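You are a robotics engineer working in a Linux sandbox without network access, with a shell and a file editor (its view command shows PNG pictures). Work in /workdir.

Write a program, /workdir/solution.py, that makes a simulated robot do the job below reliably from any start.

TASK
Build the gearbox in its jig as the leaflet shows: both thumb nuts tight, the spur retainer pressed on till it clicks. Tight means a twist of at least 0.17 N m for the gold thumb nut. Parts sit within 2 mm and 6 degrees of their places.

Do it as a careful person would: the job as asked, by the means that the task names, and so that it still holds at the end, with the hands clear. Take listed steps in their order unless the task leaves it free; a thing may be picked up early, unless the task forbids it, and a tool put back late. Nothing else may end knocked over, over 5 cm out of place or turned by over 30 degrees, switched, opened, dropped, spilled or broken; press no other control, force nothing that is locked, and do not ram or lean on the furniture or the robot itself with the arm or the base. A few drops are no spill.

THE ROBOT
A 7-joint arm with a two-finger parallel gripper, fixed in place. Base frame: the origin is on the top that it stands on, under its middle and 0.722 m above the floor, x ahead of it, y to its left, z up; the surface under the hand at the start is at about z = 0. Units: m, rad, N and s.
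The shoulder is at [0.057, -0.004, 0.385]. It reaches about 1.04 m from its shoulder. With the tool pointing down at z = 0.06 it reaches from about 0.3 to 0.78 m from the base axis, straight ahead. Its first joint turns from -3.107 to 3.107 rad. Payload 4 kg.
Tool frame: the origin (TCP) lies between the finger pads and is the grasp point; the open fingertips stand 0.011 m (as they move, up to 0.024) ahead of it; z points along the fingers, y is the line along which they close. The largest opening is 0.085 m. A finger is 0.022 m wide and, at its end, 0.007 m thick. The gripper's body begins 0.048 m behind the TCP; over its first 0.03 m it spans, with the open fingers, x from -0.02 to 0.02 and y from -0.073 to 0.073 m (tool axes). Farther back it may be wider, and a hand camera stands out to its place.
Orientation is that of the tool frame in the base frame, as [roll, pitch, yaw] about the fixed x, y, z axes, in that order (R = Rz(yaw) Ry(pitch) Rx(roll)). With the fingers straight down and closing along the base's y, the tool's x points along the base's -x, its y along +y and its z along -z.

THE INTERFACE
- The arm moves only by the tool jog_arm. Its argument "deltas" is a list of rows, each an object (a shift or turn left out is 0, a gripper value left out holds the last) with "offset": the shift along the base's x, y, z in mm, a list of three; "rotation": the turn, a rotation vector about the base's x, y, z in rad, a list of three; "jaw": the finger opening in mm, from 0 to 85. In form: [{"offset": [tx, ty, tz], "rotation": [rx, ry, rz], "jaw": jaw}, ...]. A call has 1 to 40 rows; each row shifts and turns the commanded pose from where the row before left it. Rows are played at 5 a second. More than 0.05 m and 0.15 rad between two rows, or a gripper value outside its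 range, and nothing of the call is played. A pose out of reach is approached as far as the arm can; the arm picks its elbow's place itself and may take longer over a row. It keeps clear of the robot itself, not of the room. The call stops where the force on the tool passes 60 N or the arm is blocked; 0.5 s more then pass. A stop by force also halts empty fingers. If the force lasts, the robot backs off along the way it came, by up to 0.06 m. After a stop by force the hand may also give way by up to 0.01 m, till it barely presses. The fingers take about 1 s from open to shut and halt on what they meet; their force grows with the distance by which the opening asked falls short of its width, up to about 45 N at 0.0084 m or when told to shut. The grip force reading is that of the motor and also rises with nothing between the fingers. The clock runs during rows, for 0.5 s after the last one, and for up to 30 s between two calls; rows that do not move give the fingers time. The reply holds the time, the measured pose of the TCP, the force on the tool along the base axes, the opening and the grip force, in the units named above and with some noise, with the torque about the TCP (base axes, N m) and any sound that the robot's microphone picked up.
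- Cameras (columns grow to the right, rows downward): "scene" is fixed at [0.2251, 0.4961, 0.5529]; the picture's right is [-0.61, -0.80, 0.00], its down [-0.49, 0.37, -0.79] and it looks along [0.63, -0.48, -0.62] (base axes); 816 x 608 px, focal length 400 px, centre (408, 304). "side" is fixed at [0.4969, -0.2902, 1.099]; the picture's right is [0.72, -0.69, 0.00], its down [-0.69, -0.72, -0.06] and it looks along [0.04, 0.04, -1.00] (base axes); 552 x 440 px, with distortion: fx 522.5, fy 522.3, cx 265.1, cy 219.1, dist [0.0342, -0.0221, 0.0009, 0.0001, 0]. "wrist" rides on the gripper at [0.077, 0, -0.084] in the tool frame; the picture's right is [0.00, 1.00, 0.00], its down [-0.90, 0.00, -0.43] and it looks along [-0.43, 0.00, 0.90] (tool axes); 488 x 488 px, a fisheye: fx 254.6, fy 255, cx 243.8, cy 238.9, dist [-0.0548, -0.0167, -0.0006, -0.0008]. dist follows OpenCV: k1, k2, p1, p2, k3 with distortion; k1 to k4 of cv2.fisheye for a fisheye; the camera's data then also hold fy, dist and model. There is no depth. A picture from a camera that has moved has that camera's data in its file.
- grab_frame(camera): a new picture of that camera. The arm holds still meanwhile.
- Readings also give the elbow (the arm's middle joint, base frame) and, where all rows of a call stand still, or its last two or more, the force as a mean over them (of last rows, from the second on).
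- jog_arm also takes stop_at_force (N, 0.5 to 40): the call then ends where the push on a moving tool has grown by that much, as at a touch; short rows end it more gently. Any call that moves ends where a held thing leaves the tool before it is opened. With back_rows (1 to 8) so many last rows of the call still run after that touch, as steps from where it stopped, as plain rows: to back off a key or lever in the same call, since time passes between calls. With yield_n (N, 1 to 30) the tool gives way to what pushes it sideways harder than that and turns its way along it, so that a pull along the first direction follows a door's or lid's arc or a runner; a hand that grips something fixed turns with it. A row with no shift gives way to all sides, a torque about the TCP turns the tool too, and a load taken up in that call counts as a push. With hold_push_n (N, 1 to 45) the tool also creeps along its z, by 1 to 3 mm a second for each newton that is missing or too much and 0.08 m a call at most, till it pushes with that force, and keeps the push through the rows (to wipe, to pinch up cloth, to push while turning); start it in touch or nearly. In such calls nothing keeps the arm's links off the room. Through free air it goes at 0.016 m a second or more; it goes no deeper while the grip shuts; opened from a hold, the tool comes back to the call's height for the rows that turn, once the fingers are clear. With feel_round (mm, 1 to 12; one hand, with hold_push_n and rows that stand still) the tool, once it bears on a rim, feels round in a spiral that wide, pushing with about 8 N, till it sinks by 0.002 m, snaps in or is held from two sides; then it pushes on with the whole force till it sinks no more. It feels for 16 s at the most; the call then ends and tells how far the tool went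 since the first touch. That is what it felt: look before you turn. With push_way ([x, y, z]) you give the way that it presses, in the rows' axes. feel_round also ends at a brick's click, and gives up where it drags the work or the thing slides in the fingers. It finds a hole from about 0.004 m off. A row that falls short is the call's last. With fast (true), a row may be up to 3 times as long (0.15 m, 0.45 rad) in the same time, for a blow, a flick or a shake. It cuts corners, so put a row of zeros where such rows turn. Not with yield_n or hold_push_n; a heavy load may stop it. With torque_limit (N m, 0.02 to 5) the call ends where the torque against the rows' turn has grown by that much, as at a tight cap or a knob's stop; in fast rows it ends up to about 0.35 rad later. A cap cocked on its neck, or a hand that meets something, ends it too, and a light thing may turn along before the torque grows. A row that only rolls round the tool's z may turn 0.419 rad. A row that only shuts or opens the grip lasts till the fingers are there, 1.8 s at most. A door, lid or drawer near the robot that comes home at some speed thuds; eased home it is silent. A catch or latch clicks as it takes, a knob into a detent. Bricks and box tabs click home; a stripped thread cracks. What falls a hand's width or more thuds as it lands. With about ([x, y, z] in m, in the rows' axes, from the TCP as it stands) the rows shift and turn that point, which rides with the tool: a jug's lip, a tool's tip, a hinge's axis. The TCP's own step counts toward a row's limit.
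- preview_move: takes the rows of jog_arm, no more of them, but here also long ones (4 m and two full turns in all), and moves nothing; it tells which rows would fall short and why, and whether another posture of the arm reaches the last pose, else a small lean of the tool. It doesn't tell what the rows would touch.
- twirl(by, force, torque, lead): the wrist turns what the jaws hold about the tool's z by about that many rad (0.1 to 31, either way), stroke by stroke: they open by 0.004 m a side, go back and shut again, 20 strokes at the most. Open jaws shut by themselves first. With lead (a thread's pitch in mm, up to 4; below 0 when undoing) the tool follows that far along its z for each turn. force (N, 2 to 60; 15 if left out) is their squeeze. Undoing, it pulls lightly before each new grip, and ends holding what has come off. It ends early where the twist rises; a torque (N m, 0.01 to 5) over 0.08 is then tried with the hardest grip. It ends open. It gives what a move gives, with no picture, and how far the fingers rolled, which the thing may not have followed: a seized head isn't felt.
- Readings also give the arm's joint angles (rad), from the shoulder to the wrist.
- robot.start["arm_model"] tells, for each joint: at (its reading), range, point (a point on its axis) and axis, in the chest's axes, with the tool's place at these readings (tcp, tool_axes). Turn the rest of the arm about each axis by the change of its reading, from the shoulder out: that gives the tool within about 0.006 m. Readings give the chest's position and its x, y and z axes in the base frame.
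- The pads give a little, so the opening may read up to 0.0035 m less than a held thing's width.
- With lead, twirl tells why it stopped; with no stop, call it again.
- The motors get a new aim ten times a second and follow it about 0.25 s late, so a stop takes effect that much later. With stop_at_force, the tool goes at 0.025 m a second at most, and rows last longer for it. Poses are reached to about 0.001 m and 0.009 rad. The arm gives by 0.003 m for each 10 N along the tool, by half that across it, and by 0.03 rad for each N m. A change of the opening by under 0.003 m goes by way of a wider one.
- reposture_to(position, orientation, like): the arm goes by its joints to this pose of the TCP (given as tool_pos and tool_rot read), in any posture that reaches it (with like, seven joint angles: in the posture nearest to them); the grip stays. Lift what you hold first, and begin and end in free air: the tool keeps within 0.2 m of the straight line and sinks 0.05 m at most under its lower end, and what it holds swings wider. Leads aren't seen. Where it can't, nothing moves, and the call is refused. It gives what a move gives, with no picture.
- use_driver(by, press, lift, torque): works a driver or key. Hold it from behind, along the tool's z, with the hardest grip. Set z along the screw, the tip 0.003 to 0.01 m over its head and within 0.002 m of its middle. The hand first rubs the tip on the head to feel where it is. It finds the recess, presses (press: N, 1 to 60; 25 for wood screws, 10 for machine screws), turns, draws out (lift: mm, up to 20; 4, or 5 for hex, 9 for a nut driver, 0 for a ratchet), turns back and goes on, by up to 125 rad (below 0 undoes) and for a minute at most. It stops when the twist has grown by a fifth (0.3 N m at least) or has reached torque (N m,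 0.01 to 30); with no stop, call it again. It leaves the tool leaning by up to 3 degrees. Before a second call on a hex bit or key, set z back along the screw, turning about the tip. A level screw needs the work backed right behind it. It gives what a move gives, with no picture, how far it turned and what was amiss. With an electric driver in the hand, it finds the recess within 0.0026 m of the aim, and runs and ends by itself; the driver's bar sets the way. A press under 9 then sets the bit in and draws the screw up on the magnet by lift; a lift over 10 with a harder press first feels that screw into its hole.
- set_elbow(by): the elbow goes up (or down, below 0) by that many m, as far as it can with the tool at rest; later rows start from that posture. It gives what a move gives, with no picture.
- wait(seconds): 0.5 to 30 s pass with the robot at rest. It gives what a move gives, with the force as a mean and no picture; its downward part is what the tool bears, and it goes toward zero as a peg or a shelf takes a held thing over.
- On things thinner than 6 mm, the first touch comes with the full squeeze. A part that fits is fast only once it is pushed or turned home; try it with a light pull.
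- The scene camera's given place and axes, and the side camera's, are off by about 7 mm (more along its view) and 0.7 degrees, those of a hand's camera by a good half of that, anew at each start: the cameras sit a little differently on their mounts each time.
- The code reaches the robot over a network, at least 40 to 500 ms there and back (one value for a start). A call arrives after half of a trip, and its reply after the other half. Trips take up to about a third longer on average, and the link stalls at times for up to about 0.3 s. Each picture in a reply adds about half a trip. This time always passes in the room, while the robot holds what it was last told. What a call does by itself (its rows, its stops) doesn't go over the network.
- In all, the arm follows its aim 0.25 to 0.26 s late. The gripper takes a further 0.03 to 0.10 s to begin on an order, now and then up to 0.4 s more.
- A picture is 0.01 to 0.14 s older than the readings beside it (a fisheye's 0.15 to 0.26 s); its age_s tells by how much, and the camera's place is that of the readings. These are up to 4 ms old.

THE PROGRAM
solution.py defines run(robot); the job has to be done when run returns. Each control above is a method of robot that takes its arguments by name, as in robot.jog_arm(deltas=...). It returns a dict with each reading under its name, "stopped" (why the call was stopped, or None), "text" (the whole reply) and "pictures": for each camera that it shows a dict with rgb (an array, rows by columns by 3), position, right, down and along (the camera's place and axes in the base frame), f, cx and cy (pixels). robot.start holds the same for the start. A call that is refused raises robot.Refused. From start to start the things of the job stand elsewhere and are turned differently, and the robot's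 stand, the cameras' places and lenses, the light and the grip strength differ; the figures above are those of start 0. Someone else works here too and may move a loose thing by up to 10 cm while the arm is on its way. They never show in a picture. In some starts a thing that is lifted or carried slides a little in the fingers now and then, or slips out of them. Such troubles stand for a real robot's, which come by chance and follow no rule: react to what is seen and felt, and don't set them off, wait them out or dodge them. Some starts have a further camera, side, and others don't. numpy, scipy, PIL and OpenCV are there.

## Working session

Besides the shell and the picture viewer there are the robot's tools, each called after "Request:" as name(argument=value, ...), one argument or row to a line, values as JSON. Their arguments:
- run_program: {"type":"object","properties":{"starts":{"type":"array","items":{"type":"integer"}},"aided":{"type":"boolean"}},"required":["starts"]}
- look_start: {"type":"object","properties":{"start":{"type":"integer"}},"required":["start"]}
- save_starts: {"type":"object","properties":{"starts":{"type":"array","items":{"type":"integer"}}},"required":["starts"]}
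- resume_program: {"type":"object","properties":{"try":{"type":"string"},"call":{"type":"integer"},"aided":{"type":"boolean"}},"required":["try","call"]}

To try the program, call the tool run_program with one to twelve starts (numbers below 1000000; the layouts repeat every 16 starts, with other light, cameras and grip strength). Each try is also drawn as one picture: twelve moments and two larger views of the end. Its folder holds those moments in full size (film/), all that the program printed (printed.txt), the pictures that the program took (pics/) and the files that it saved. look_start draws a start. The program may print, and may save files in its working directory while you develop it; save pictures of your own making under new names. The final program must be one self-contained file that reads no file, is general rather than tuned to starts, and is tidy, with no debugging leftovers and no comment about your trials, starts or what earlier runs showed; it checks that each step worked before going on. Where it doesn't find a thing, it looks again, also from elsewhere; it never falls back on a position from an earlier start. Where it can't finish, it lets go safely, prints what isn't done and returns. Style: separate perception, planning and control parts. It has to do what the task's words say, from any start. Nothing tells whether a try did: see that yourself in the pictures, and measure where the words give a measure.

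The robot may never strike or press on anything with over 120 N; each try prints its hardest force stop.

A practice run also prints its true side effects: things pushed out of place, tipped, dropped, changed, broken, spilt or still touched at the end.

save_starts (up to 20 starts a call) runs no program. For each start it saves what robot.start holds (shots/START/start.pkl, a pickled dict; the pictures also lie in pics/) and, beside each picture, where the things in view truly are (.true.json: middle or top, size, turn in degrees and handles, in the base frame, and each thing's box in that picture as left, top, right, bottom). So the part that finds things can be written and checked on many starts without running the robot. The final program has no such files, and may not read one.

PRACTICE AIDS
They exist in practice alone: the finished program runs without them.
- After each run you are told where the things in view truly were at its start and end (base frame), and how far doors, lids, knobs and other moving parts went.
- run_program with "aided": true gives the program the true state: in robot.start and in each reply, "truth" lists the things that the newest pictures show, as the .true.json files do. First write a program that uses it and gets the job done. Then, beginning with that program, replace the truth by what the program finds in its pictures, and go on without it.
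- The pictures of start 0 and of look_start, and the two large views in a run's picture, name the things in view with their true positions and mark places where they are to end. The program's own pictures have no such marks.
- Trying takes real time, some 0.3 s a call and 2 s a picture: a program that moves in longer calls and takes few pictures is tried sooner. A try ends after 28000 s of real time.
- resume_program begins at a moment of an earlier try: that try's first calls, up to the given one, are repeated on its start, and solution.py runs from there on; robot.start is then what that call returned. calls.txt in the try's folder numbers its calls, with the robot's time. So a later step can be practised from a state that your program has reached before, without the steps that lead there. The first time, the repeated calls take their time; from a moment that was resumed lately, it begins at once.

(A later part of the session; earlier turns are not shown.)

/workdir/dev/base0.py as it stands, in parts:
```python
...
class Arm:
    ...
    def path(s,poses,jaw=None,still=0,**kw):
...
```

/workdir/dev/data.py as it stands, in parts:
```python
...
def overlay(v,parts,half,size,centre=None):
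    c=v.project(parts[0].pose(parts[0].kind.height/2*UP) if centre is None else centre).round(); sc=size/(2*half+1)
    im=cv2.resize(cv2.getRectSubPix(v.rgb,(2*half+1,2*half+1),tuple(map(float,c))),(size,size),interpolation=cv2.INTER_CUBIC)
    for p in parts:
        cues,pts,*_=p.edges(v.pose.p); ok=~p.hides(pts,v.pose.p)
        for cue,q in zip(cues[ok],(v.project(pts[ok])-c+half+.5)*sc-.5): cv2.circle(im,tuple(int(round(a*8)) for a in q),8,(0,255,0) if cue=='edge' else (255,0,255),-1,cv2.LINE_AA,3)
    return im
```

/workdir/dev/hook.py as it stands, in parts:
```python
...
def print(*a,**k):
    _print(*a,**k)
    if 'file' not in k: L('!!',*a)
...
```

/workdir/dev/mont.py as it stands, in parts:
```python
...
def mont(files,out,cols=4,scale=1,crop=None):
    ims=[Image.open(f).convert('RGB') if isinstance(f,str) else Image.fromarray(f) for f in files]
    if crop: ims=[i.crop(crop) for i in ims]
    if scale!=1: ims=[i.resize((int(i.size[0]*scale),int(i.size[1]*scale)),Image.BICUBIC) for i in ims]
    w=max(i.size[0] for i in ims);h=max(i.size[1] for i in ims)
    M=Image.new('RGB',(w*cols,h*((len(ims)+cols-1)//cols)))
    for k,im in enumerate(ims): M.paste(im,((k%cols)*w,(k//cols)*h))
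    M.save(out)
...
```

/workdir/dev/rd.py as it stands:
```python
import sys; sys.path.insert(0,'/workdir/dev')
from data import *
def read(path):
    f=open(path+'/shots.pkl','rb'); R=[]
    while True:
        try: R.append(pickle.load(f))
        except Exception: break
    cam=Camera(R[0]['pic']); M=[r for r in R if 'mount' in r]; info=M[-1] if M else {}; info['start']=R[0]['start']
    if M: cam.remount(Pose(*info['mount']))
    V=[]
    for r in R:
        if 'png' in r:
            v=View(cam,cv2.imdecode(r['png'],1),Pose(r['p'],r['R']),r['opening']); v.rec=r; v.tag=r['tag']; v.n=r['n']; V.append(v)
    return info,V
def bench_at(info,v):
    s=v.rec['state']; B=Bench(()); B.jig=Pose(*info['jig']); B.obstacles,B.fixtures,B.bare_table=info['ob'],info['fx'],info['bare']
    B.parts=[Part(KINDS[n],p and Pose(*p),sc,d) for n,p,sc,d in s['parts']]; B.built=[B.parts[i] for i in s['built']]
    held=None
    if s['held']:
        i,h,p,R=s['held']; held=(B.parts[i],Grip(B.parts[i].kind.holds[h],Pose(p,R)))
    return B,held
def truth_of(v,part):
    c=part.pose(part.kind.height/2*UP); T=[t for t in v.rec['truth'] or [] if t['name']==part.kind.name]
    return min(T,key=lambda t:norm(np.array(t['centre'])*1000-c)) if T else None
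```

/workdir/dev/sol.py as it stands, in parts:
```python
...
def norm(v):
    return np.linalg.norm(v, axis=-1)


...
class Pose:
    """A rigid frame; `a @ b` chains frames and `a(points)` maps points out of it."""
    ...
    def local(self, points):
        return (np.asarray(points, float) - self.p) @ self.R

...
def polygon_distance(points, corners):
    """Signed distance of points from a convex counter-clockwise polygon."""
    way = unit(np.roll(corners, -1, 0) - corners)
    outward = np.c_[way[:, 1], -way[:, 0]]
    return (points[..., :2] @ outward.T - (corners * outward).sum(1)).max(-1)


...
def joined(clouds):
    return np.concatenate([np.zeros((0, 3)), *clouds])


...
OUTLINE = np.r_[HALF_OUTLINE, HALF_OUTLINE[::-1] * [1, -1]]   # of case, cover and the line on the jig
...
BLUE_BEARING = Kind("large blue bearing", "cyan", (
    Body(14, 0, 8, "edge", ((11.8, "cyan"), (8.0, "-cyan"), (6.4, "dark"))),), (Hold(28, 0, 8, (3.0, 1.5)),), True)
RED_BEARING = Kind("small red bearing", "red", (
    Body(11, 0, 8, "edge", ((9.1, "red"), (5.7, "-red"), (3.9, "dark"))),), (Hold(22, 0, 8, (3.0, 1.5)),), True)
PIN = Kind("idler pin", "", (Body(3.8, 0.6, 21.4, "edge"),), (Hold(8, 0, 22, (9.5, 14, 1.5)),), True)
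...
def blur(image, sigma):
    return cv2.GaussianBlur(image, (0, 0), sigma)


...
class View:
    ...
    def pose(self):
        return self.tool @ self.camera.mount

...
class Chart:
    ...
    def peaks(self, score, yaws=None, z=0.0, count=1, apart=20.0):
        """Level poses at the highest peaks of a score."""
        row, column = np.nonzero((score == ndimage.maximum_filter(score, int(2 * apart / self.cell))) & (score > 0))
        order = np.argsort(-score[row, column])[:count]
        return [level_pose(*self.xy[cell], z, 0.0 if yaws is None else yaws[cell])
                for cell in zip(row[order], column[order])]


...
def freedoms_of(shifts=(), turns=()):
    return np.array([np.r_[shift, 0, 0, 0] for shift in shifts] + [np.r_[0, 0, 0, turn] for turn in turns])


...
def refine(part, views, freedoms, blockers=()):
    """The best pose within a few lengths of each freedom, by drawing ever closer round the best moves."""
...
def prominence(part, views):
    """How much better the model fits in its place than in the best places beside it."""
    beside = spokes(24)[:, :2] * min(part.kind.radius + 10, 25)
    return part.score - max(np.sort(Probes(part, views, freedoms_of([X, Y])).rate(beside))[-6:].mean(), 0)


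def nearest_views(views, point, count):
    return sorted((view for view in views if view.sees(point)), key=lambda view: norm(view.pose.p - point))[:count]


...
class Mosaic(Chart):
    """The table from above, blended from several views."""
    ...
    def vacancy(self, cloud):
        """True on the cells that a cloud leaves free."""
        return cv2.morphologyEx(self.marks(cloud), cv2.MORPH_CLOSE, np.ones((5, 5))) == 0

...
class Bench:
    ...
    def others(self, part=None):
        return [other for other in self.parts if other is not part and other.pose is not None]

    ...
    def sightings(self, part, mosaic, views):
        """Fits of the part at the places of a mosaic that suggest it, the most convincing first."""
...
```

```bash
cd /workdir; sed -n 35,50p runs/018_start66/log.txt | cut -c1-190; echo; sed -n 60,72p runs/018_start76/log.txt | cut -c1-190; echo;  sed -n 46,60p runs/018_start79/log.txt | cut -c1-190; echo; sed -n 13,70p runs/018_start73/log.txt | cut -c1-190
```

```text
 318.3 !! FORCED DROP small red bearing at [-63.4 -17.2  32.8]
 318.3 !! small red bearing: forced
 328.7  inspect #45 small red bearing False guess [ 464.7 -262.7    4. ] 0.00 | small red bearing s0.04 at [ 475.1 -262.1    4. ] tilt 0 ERR [-36.9  13.9 -12. ] ttilt 0
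 361.5  inspect #49 small red bearing False guess [ 395.6 -242.3    4. ] 0.43 | small red bearing s0.01 at [ 406.2 -253.8    4. ] tilt 0 ERR [-105.8   22.2  -12. ] ttilt 0
 367.8  inspect #51 small red bearing False guess [ 425.3 -192.1    4. ] 0.19 | small red bearing s0.01 at [ 435.7 -198.8    4. ] tilt 0 ERR [-76.3  77.2 -12. ] ttilt 0
 373.8  inspect #53 small red bearing False guess [ 411.2 -246.3   11. ] 0.17 | small red bearing s0.01 at [ 421.5 -255.4   11. ] tilt 90 ERR [-90.5  20.6  -5. ] ttilt 0
 466.9  inspect #71 small red bearing False guess [  41.7 -325.2    4. ] 0.10 | small red bearing s0.09 at [  40.7 -337.    11. ] tilt 90 ERR [-268.3   58.     7. ] ttilt 0
 561.5  inspect #89 small red bearing False guess [147.9 107.6  10.7] 0.08 | small red bearing s0.12 at [142.6  94.2  11. ] tilt 90 ERR [-166.4  489.2    7. ] ttilt 0
 589.7   >> reposture_to stopped: the force on the tool passed its limit at 60 N (the readings are from after the stop) F [-0.8, 0.0, 0.2]
 592.4   >> reposture_to stopped: the force on the tool passed its limit at 69 N (the readings are from after the stop) F [-1.5, -0.8, 2.4]
 595.1   >> reposture_to stopped: the force on the tool passed its limit at 60 N (the readings are from after the stop) F [-1.3, -0.3, -2.0]
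 598.8   >> reposture_to stopped: the force on the tool passed its limit at 63 N (the readings are from after the stop) F [-1.4, 0.3, 3.1]
 602.3   >> reposture_to stopped: the force on the tool passed its limit at 60 N (the readings are from after the stop) F [0.5, -0.3, 0.2]
 645.6  inspect #99 small red bearing False guess [ 42.5 211.3   4. ] 0.15 | small red bearing s0.12 at [ 31.  217.1  11. ] tilt 90 ERR [-278.   612.1    7. ] ttilt 0
 654.7   >> reposture_to stopped: the arm was blocked (hand on something outside) F [-0.2, -0.4, 2.6]
 658.3   >> reposture_to stopped: the force on the tool passed its limit at 65 N (the readings are from after the stop) F [0.4, -2.4, -4.0]

 556.3 !! FORCED DROP idler pin at [-38.3 -36.2  37.3]
 556.3 !! idler pin: forced
 587.4  inspect #69 idler pin False guess [ 149.8 -494.8   11. ] 0.00 | idler pin s0.20 at [ 155.8 -504.3   10.7] tilt 0 ERR [-5.2  3.7 -5.3] ttilt 90
 635.0  inspect #74 idler pin True guess [ 233.5 -638.3   24.3] 0.27 | idler pin s0.28 at [ 236.1 -645.1   22.7] tilt 0 ERR [  75.1 -137.1    6.7] ttilt 90
 662.8  inspect #77 idler pin False guess [ 344.8 -655.3   11.1] 0.18 | idler pin s-0.16 at [ 329.9 -673.5   10.7] tilt 0 ERR [ 168.9 -165.5   -5.3] ttilt 90
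 678.6  inspect #80 idler pin False guess [ 152.9 -641.7   19.9] 0.16 | idler pin s0.26 at [ 153.6 -646.4   22.7] tilt 0 ERR [  -7.4 -138.4    6.7] ttilt 90
 718.6  inspect #82 idler pin False guess [ 216.  -337.6    3.8] 0.27 | idler pin s0.04 at [ 237.7 -321.8   10.7] tilt 0 ERR [ 76.7 186.2  -5.3] ttilt 90
 732.0  inspect #84 idler pin False guess [ 142.1 -487.9   11. ] 0.25 | idler pin s-0.19 at [ 150.1 -498.6   10.7] tilt 0 ERR [-10.9   9.4  -5.3] ttilt 90
 742.7  inspect #86 idler pin False guess [ 216.9 -341.3   11. ] 0.23 | idler pin s0.02 at [ 238.4 -356.1   10.7] tilt 0 ERR [ 77.4 151.9  -5.3] ttilt 90
 852.4  inspect #101 idler pin True guess [ 289.7 -105.3    3.8] 0.13 | idler pin s0.31 at [290.7 -99.6   3.8] tilt 90 ERR [129.7 408.4 -12.2] ttilt 90
 885.4  inspect #104 idler pin True guess [ 306.6 -837.6    3.8] 0.12 | idler pin s0.32 at [ 311.3 -837.2    3.8] tilt 90 ERR [ 150.3 -329.2  -12.2] ttilt 90
 913.0  inspect #107 idler pin True guess [ 239.5 -105.7    3.8] 0.12 | idler pin s0.33 at [ 239.  -105.2    3.8] tilt 90 ERR [ 78.  402.8 -12.2] ttilt 90
 913.0 !! idler pin: there is no room to take hold of it

 442.4 !! FORCED DROP idler pin at [-10.4  -8.8  36.7]
 442.4 !! idler pin: forced
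 459.4  inspect #48 idler pin False guess [ 485.3 -160.7   11. ] 0.00 | idler pin s-0.02 at [ 486.2 -150.    10.7] tilt 0
 493.2  inspect #52 idler pin True guess [ 501.7 -335.3    9.9] 0.49 | idler pin s0.41 at [ 500.7 -337.3    8.9] tilt 20 ERR [ -29.3 -183.3   -7.1] ttilt 90
 493.2  plan  direct False w 8 lean 0 tip 9.5 q [-0.8  1.   0.   1.6 -0.8  0.5 -1.2]
 499.4   refit #53 confirm True idler pin s0.39 at [ 497.2 -338.8    8.9] tilt 20 ERR [ -32.8 -184.8   -7.1] ttilt 90
 505.5   creep False [-0.8 -0.6  4. ] F [-0.1 -0.4  1.3]
 506.9 !! idler pin: the hand met something on the way
 533.2  inspect #56 idler pin True guess [ 500.6 -337.4    9.2] 0.00 | idler pin s0.37 at [ 503.5 -336.7   10.7] tilt 0
 533.2  plan  direct True w 8 lean 0 tip 9.5 q [-0.6  1.1  0.   1.4 -0.   0.7  2.1]
 538.3   refit #57 confirm True idler pin s0.52 at [ 504.1 -330.2   10.7] tilt 0 ERR [ -25.9 -176.2   -5.3] ttilt 90
 549.4   grasp False 8 False 0.1 34.3 F [0.  0.1 0.2]
 552.5 !! idler pin: the fingers did not get hold of it
 571.2  inspect #59 idler pin True guess [ 504.1 -330.2   11. ] 0.00 | idler pin s0.45 at [ 503.7 -335.9   10.7] tilt 0 ERR [ -26.3 -181.9   -5.3] ttilt 90
 571.2  plan  direct True w 8 lean 0 tip 9.5 q [-0.6  1.1  0.   1.4 -0.   0.7 -2.1]

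 204.4 !! FORCED DROP gearbox case at [-9.   5.9 34.4]
 204.4 !! gearbox case: forced
 212.1  inspect #31 gearbox case True guess [359.8 251.8   4.5] 0.00 | gearbox case s0.55 at [354.6 261.5  34.9] tilt 15 ERR [-0.4 -0.5 -0.1] ttilt 16 dyaw -0.0
 212.1  plan  direct False w 16 lean 0 tip 10.2 q [ 0.6  0.9  0.   1.8 -0.3  0.6 -1.5]
 221.5   refit #32 confirm True gearbox case s0.58 at [354.5 261.7  34.9] tilt 15 ERR [-0.5 -0.3 -0.1] ttilt 16 dyaw -0.3
 233.6   grasp True 16 False 16.0 25.7 F [-0.1 -0.2  0.2]
 237.7   held #33 swing 0 s0.44  [ 0.1  0.3 -0.7] ttilt 0 dyaw 1.2
 246.0   touch [0.2 0.2 7.6] F [ 0.1  0.  -2.8]
 256.3  inspect #35 gearbox case True guess [427.2 343.3   4.5] 0.00 | gearbox case s0.52 at [427.1 342.8  25.5] tilt 0 ERR [-0.9 -0.2 -0.5] ttilt 0 dyaw 0.1
 256.3  plan  direct True w 16 lean 0 tip 10.2 q [ 0.7  1.   0.   1.7 -0.   0.5 -1.8]
 262.6   refit #36 confirm True gearbox case s0.53 at [427.2 342.8  25.5] tilt 0 ERR [-0.8 -0.2 -0.5] ttilt 0 dyaw -0.0
 274.4   grasp True 16 False 15.9 25.7 F [ 0.1 -0.   0.2]
 285.0   held #37 swing 0 s0.51  [ 0.  -0.5  0.2] ttilt 0 dyaw 0.1
 296.5   touch [-0.7  0.1  3.3] F [-0.3  0.1 -1.8]
 308.0   gearbox #39 True 2 s0.57 play [-0.7 -0.4]  ERR [-0.4  0.7 -0.5] ttilt 0 dyaw 0.2
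 308.0   refit #39 check_seated True gearbox case s0.57 at [294.6 259.7  37.5] tilt 0 ERR [-0.4  0.7 -0.5] ttilt 0 dyaw 0.1
 308.0 ===== 1 large blue bearing call 174 cpu 104
 308.0  plan  direct True w 28 lean 0 tip 3.0 q [ 1.2  0.9  0.   2.2 -0.   0.1 -1.4]
 313.1   refit #40 confirm True large blue bearing s0.52 at [180.5 323.4   4. ] tilt 0 ERR [ 0.5 -0.6  0. ] ttilt 0
 324.9   grasp True 28 False 27.9 25.9 F [-0.1 -0.1  0.6]
 326.3   >> reposture_to stopped: the held thing left the tool F [-0.3, -0.7, -0.2]
 326.3   SLID reposture_to t 328.8 [-45.9  -3.9  28.3] tilt 25 open 0.0
 328.8 !! large blue bearing: it slipped out of the fingers
 338.2  inspect #42 large blue bearing False guess [237.8 274.7   4. ] 0.00 | large blue bearing s0.12 at [254.1 262.7  26. ] tilt 90 ERR [-5.9  6.7  5. ] ttilt 25
 368.1  inspect #46 large blue bearing False guess [180.2 323.1   4. ] 0.43 | large blue bearing s0.01 at [190.3 331.9   4. ] tilt 0 ERR [-69.7  75.9 -17. ] ttilt 25
 374.8  inspect #48 large blue bearing False guess [196.1 318.7  14. ] 0.12 | large blue bearing s0.01 at [198.9 327.5   4. ] tilt 0 ERR [-61.1  71.5 -17. ] ttilt 25
 389.0  inspect #50 large blue bearing False guess [ 524.2 -122.4   14. ] 0.09 | large blue bearing s0.11 at [ 542.3 -132.2   14. ] tilt 90 ERR [ 282.3 -388.2   -7. ] ttilt 25
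 473.8  inspect #64 large blue bearing True guess [260.3 256.4  21.4] 0.43 | large blue bearing s0.63 at [260.4 256.3  21.4] tilt 23 ERR [0.4 0.3 0.4] ttilt 25
 473.8  plan  direct False w 28 lean 0 tip 3.0 q [ 1.3  0.9  0.   2.4 -1.1 -0.4 -0.9]
 486.1   refit #65 confirm True large blue bearing s0.59 at [260.3 255.7  21.4] tilt 23 ERR [ 0.3 -0.3  0.4] ttilt 25
 497.8   grasp True 28 False 27.5 25.7 F [ 0.1 -0.   0.1]
 499.1   REFUSED reposture_to [0.25536346334853144, 0.26595698371816884, 0.17] it found no way there; nothing moved
 499.1 !! large blue bearing: reposture_to was refused: it found no way there; nothing moved
 499.1   REFUSED reposture_to [0.4186947896241059, 0.23804259749079534, 0.19165525327019206] it found no way there; nothing moved
 499.1 !! large blue bearing: reposture_to was refused: it found no way there; nothing moved
 499.1   REFUSED reposture_to [0.2504, 0.2592, 0.21819999999999998] it found no way there; nothing moved
 499.1 !! large blue bearing: reposture_to was refused: it found no way there; nothing moved
 499.1   REFUSED reposture_to [0.4186947896241059, 0.23804259749079534, 0.28165525327019203] it found no way there; nothing moved
 499.1 !! large blue bearing: reposture_to was refused: it found no way there; nothing moved
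 499.1   REFUSED reposture_to [0.29680419799821994, 0.32237210147656825, 0.33] it found no way there; nothing moved
 499.1 !! large blue bearing: reposture_to was refused: it found no way there; nothing moved
 505.7   touch [ 0.6 -2.2 42. ] F [ 0.5  0.8 -0.5]
 519.2  inspect #67 large blue bearing True guess [261.3 255.6   4. ] 0.00 | large blue bearing s0.62 at [259.6 256.2  20.8] tilt 24 ERR [-0.4  0.2 -0.2] ttilt 24
 519.2  plan  direct False w 28 lean 0 tip 3.0 q [ 1.3  0.9  0.   2.4 -1.2 -0.5 -1.3]
 529.5   refit #68 confirm True large blue bearing s0.57 at [259.5 256.   20.8] tilt 24 ERR [-0.5 -0.  -0.2] ttilt 24
 538.5   grasp True 28 False 27.6 25.8 F [0.1 0.1 0.4]
 540.0   REFUSED reposture_to [0.25483719900857343, 0.26634276014656916, 0.17] it found no way there; nothing moved
 540.0 !! large blue bearing: reposture_to was refused: it found no way there; nothing moved
 540.0   REFUSED reposture_to [0.418660711497928, 0.23823376032439614, 0.28139091792548476] it found no way there; nothing moved
 540.0 !! large blue bearing: reposture_to was refused: it found no way there; nothing moved
 540.0   REFUSED reposture_to [0.29616630182857384, 0.3228397092685687, 0.33] it found no way there; nothing moved
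 540.0 !! large blue bearing: reposture_to was refused: it found no way there; nothing moved
 540.0   REFUSED reposture_to [0.2491, 0.2585, 0.30639999999999995] it found no way there; nothing moved
 540.0 !! large blue bearing: reposture_to was refused: it found no way there; nothing moved
 540.0   REFUSED reposture_to [0.28268480347219926, 0.33228222688333475, 0.33] it found no way there; nothing moved
 540.0 !! large blue bearing: reposture_to was refused: it found no way there; nothing moved
 546.9   touch [ 0.   0.2 41. ] F [-0.1  0.3  0.1]
 560.4  inspect #70 large blue bearing True guess [259.5 256.6   4. ] 0.00 | large blue bearing s0.62 at [258.  256.5  20.6] tilt 21 ERR [ 0.   0.5 -0.4] ttilt 22
```

```bash
cd /workdir; cat > tmp/t71.py <<'EOF'
import sys; sys.path.insert(0,'/workdir/dev')
from rd import *
cv2.setNumThreads(1); ims=[]
for r,kind,ns in (('018_start66',RED_BEARING,(46,47)),('018_start73',BLUE_BEARING,(43,44)),('018_start76',PIN,(70,71)),('018_start79',PIN,(49,50)),('016_start42',PIN,(68,69)),('016_start33',PIN,(44,45)),('016_start47',PIN,(57,58))):
    info,V=read('/workdir/runs/'+r); W=[V[n] for n in ns]
    B,_=bench_at(info,W[-1]); B.gearbox=B.jig; part=[p for p in B.parts if p.kind is kind and p.pose is None][0]
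    T=[np.array(t['centre'])*1000 for w in W for t in w.rec['truth'] if t['name']==kind.name]
    T=[c for c in T if all(norm(c-o.middle)>6 for o in B.others(part) if o.kind is kind)]; c=T[0]
    t0=time.time(); F=B.sightings(part,Mosaic(W,B.obstacles,c+[30,30,0],240),W); print(r,c,B.jig.local(c),part.disturbed,'%.1fs'%(time.time()-t0))
    F=[f for i,f in enumerate(F) if all(norm(f.middle-g.middle)>8 for g in F[:i])]
    ims+=[overlay(v,[],30,120,c) for v in W]
    for f in (F*5)[:5]:
        print('   ',f.middle,'%.2f t%.0f'%(f.score,np.degrees(f.pose.tilt)), '*'*int(norm(f.middle-c)<11))
        ims+=[overlay(v,[f],20,120) for v in W]
    if not F: ims+=[ims[-1]*0]*10
mont(ims,'tmp/a.png',12)
EOF
python3 tmp/t71.py
```

```text
018_start66 [ 512. -276.   16.] [-83.68 -28.08   4.  ] True 6.6s
    [ 511.57 -275.95   16.  ] 0.56 t0 *
    [ 305.35 -200.62   12.  ] 0.20 t0 
    [ 614.25 -450.48   16.  ] 0.10 t0 
    [ 511.57 -275.95   16.  ] 0.56 t0 *
    [ 305.35 -200.62   12.  ] 0.20 t0 
018_start73 [260. 256.  21.] [  2.8  -35.05   9.  ] True 6.1s
    [259.26 256.68  16.  ] 0.35 t0 *
    [167.73 195.8   12.  ] 0.34 t0 
    [350.14 462.19  12.  ] 0.17 t0 
    [347.11 165.49  14.  ] 0.11 t90 
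    [386.35 514.87   8.87] 0.08 t30 
018_start76 [ 161. -508.   16.] [-32.97 -33.96   4.  ] True 18.6s
    [ 233.64 -638.24   24.32] 0.27 t26 
    [  40.87 -594.3    19.  ] 0.21 t0 
    [ 161.04 -507.35   15.8 ] 0.19 t90 *
    [ 345.12 -655.58   10.61] 0.18 t41 
    [ 152.88 -641.57   20.18] 0.16 t26 
018_start79 [ 530. -154.   16.] [ -7.34 -29.03   4.  ] True 16.4s
    [ 503.32 -334.45    9.47] 0.48 t32 
    [ 545.01 -136.92   40.  ] 0.40 t0 
    [ 486.2  -318.41    3.8 ] 0.19 t90 
    [ 503.78 -308.34    3.8 ] 0.16 t90 
    [527.49 -88.99  27.24] 0.15 t24 
016_start42 [592.  93.   4.] [-225.37   57.3    -8.  ] True 16.2s
    [591.52  93.23   3.8 ] 0.34 t90 *
    [398.08 270.87  10.12] 0.20 t51 
    [759.86 275.93   9.94] 0.18 t46 
    [749.52 270.17  11.  ] 0.16 t0 
    [379.93 -45.06  40.  ] 0.16 t0 
016_start33 [129. 517.   4.] [-84.34  79.01  -8.  ] True 18.0s
    [128.58 517.46   3.8 ] 0.35 t90 *
    [342.44 562.14  18.53] 0.25 t37 
    [301.37 636.96  23.  ] 0.16 t0 
    [149.89 498.65  23.  ] 0.13 t0 
    [389.69 718.72   9.56] 0.12 t52 
016_start47 [621.  28.   4.] [-71.48 164.    -8.  ] True 16.7s
    [620.68  26.99   3.8 ] 0.29 t90 *
    [616.82  21.66  11.  ] 0.24 t0 *
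    [454.13 -94.53  20.43] 0.15 t20 
    [620.68  26.99   3.8 ] 0.29 t90 *
    [616.82  21.66  11.  ] 0.24 t0 *
```

View /workdir/tmp/a.png

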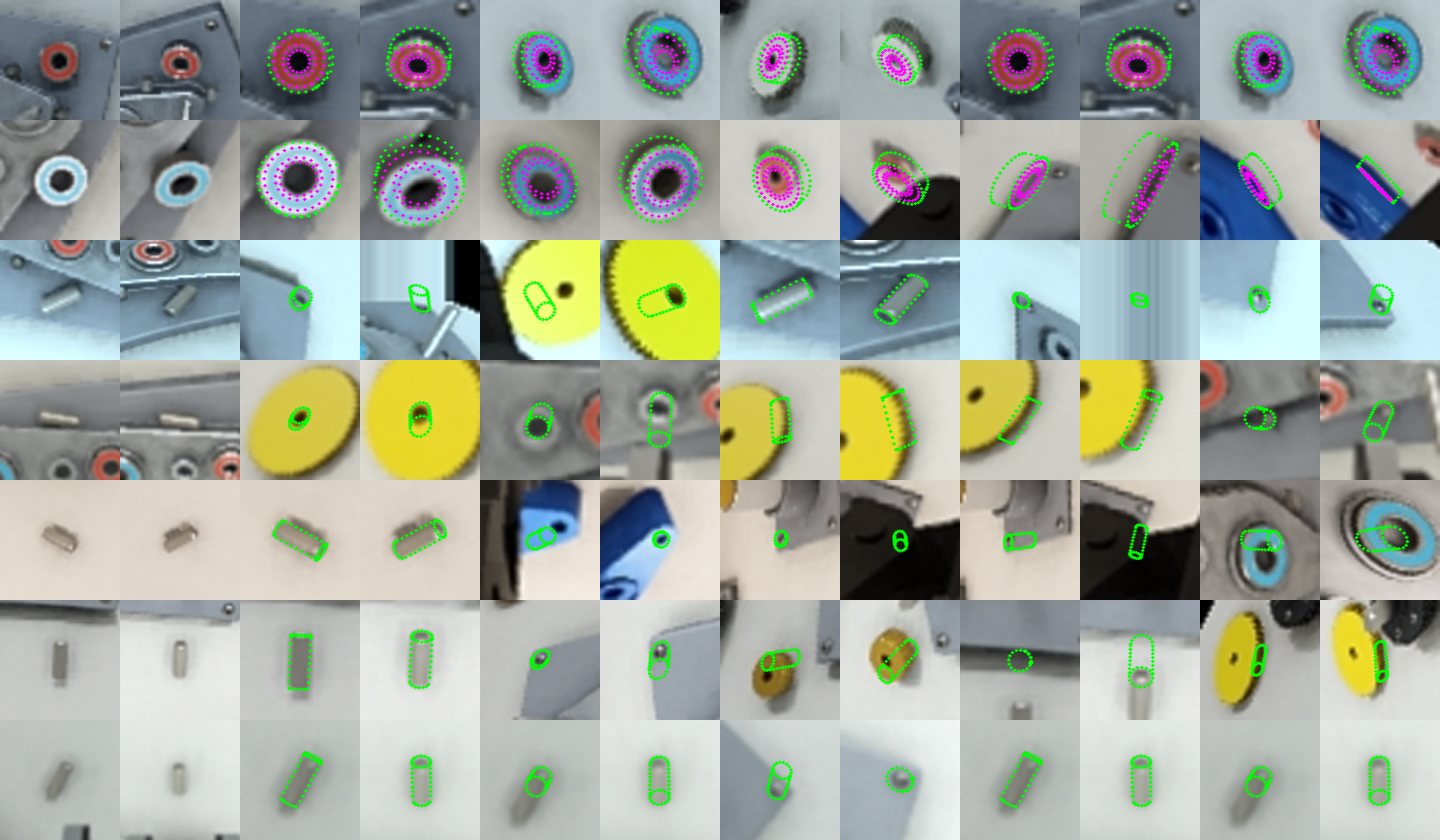

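```bash
cd /workdir; cat > tmp/t72.py <<'EOF'
import sys; sys.path.insert(0,'/workdir/dev')
from rd import *
cv2.setNumThreads(1); ims=[]
for r,kind,ns in (('018_start66',RED_BEARING,(46,47)),('018_start76',PIN,(70,71)),('018_start79',PIN,(49,50)),('016_start42',PIN,(68,69)),('016_start33',PIN,(44,45)),('016_start47',PIN,(57,58))):
    info,V=read('/workdir/runs/'+r); W=[V[n] for n in ns]
    B,_=bench_at(info,W[-1]); B.gearbox=B.jig; part=[p for p in B.parts if p.kind is kind and p.pose is None][0]
    T=[np.array(t['centre'])*1000 for w in W for t in w.rec['truth'] if t['name']==kind.name]
    T=[c for c in T if all(norm(c-o.middle)>6 for o in B.others(part) if o.kind is kind)]; c=T[0]
    first=[v for v in V if v.tag.startswith('map_heights<map_bench')][::2]+[v for v in V if v.tag.startswith('calibrate')]
    t0=time.time(); M=Mosaic(W,B.obstacles,c+[30,30,0],240); M0=Mosaic(first,B.obstacles,c+[30,30,0],240)
    busy=lambda m: blur(abs(m.detail[...,0]),3/2)
    e=lambda m: blur(norm(m.edges),1.5)
    vac=M.vacancy(joined([B.obstacles,*(o.cloud for o in B.others(part))]))
    for name,f in (('detail',busy),('edges',e)):
        d=(f(M)-1.2*ndimage.maximum_filter(f(M0),3)).clip(0)*M.seen*M0.seen*ndimage.minimum_filter(vac,3); d=blur(d,1.5)
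        P=M.peaks(d,count=40,apart=10); k=[i for i,p in enumerate(P) if norm((p.p-c)[:2])<12]; print(r,name,k,'%.1f'%(time.time()-t0))
        if name=='detail': ims+=[np.uint8(np.clip(m.image*180,0,255)) for m in (M,M0)]
        im=cv2.cvtColor(np.uint8(np.clip(d*700,0,255)),cv2.COLOR_GRAY2RGB); cv2.circle(im,(105,105),9,(255,0,0)); ims.append(im)
mont(ims,'tmp/a.png',8)
EOF
python3 tmp/t72.py
```

```text
018_start66 detail [0] 1.9
018_start66 edges [] 1.9
018_start76 detail [2] 1.6
018_start76 edges [0] 1.7
018_start79 detail [18] 1.8
018_start79 edges [] 1.8
016_start42 detail [14] 1.7
016_start42 edges [] 1.7
016_start33 detail [3] 1.7
016_start33 edges [0] 1.7
016_start47 detail [3] 1.8
016_start47 edges [0] 1.8
```

View /workdir/tmp/a.png

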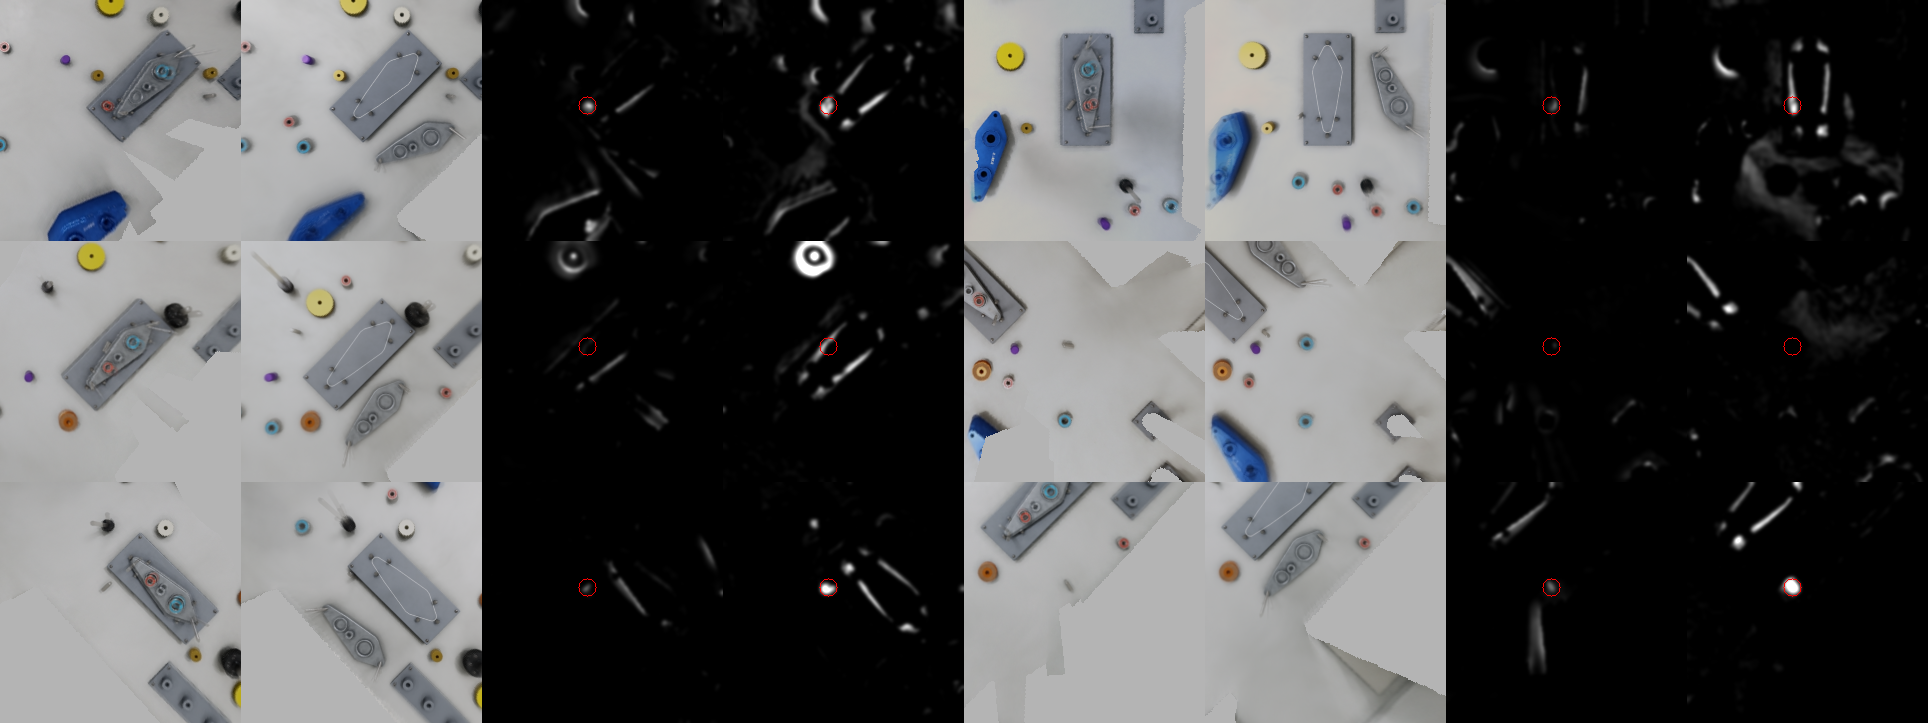

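```bash
cd /workdir; cat > tmp/t73.py <<'EOF'
import sys; sys.path.insert(0,'/workdir/dev')
from rd import *
import sol
cv2.setNumThreads(1); ims=[]
_strays=Mosaic.strays
for r,kind,ns in (('018_start76',PIN,(70,71)),('018_start79',PIN,(49,50)),('016_start42',PIN,(68,69)),('016_start33',PIN,(44,45)),('016_start47',PIN,(57,58))):
    info,V=read('/workdir/runs/'+r); W=[V[n] for n in ns]
    B,_=bench_at(info,W[-1]); B.gearbox=B.jig; part=[p for p in B.parts if p.kind is kind and p.pose is None][0]
    T=[np.array(t['centre'])*1000 for w in W for t in w.rec['truth'] if t['name']==kind.name]; c=T[0]
    first=[v for v in V if v.tag.startswith('map_heights<map_bench')][::2]+[v for v in V if v.tag.startswith('calibrate')]
    grid=np.array([[x,y,-12] for x in np.linspace(-100,100,11) for y in (-38,-19,0,19,38)]); grid=grid[polygon_distance(grid,OUTLINE)>-7]
    Mosaic.strays=lambda m,v:_strays(m,v)+[Pose(p) for p in B.jig(grid)]
    t0=time.time(); F=B.sightings(part,Mosaic(W,B.obstacles,c+[30,30,0],240),W); print(r,c,B.jig.local(c),len(grid),'%.1fs'%(time.time()-t0))
    F=[f for i,f in enumerate(F) if all(norm(f.middle-g.middle)>8 for g in F[:i])]
    ims+=[overlay(v,[],30,100,c) for v in W]
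    for f in (F*8)[:8]:
        E=nearest_views(first,f.middle,3); old=refine(f,E,0.7*freedoms_of([X,Y]))
        print('   ',f.middle,'%.2f t%.0f'%(f.score,np.degrees(f.pose.tilt)),'old %.2f %.2f'%(old.score,prominence(old,E)), '*'*int(norm(f.middle-c)<11))
        ims+=[overlay(v,[f],20,100) for v in W]
mont(ims,'tmp/a.png',18)
EOF
python3 tmp/t73.py
```

```text
018_start76 [ 161. -508.   16.] [-32.97 -33.96   4.  ] 44 22.6s
    [ 235.04 -639.54   23.39] 0.23 t32 old 0.41 0.17 
    [  40.87 -594.3    19.  ] 0.21 t0 old 0.07 -0.23 
    [ 161.17 -507.46   15.8 ] 0.19 t90 old 0.05 -0.12 *
    [ 152.91 -641.63   20.09] 0.16 t26 old 0.30 0.16 
    [ 227.76 -434.8    20.99] 0.16 t45 old 0.28 0.01 
    [ 243.48 -628.98   15.8 ] 0.14 t90 old 0.42 0.13 
    [ 241.1  -605.86   22.03] 0.12 t24 old 0.32 0.03 
    [ 240.84 -559.04   23.19] 0.11 t19 old 0.32 0.04 
018_start79 [ 530. -154.   16.] [ -7.34 -29.03   4.  ] 44 21.5s
    [ 545.01 -136.92   40.  ] 0.40 t0 old 0.09 -0.04 
    [ 502.28 -334.15   11.  ] 0.22 t0 old 0.02 -0.00 
    [ 503.77 -308.35    3.8 ] 0.16 t90 old 0.02 -0.10 
    [527.49 -88.98  27.08] 0.15 t24 old 0.37 0.22 
    [547.34 -65.71  22.39] 0.13 t25 old 0.29 0.03 
    [ 528.65 -149.58   32.  ] 0.13 t0 old 0.08 -0.03 
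    [ 513.97 -309.29   11.  ] 0.12 t0 old 0.02 -0.09 
    [510.06 -35.27  19.04] 0.10 t40 old 0.28 0.05 
016_start42 [592.  93.   4.] [-225.37   57.3    -8.  ] 44 19.8s
    [296.06 -64.96  21.99] 0.36 t44 old 0.32 0.21 
    [591.52  93.23   3.8 ] 0.34 t90 old 0.52 0.07 *
    [ 351.89 -120.75   21.76] 0.24 t42 old 0.43 0.18 
    [589.93  88.7   11.  ] 0.20 t0 old 0.46 -0.04 *
    [749.52 270.17  11.  ] 0.16 t0 old 0.33 0.00 
    [379.93 -45.06  40.  ] 0.16 t0 old 0.03 -0.10 
    [720.62 241.39   9.13] 0.16 t38 old 0.39 0.04 
    [479.45 270.61  11.  ] 0.16 t0 old 0.23 -0.08 
016_start33 [129. 517.   4.] [-84.34  79.01  -8.  ] 44 23.8s
    [128.58 517.46   3.8 ] 0.35 t90 old 0.04 -0.16 *
    [341.95 561.72  19.42] 0.26 t37 old 0.37 0.26 
    [133.67 512.86  11.  ] 0.24 t0 old 0.05 -0.17 *
    [301.37 636.96  23.  ] 0.16 t0 old 0.39 0.08 
    [150.1  498.52  23.  ] 0.16 t0 old 0.48 0.16 
    [245.04 694.62  23.  ] 0.12 t0 old 0.51 0.15 
    [288.07 617.12  18.89] 0.11 t38 old 0.35 0.07 
    [265.35 297.19  11.  ] 0.11 t0 old 0.30 -0.01 
016_start47 [621.  28.   4.] [-71.48 164.    -8.  ] 44 23.1s
    [620.68  26.99   3.8 ] 0.29 t90 old 0.02 -0.03 *
    [616.82  21.66  11.  ] 0.24 t0 old 0.02 -0.01 *
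    [ 596.75 -236.57   21.37] 0.20 t29 old 0.34 0.24 
    [454.13 -94.53  20.44] 0.15 t20 old 0.31 0.19 
    [620.68  26.99   3.8 ] 0.29 t90 old 0.02 -0.03 *
    [616.82  21.66  11.  ] 0.24 t0 old 0.02 -0.01 *
    [ 596.75 -236.57   21.37] 0.20 t29 old 0.34 0.24 
    [454.13 -94.53  20.44] 0.15 t20 old 0.31 0.19 
```

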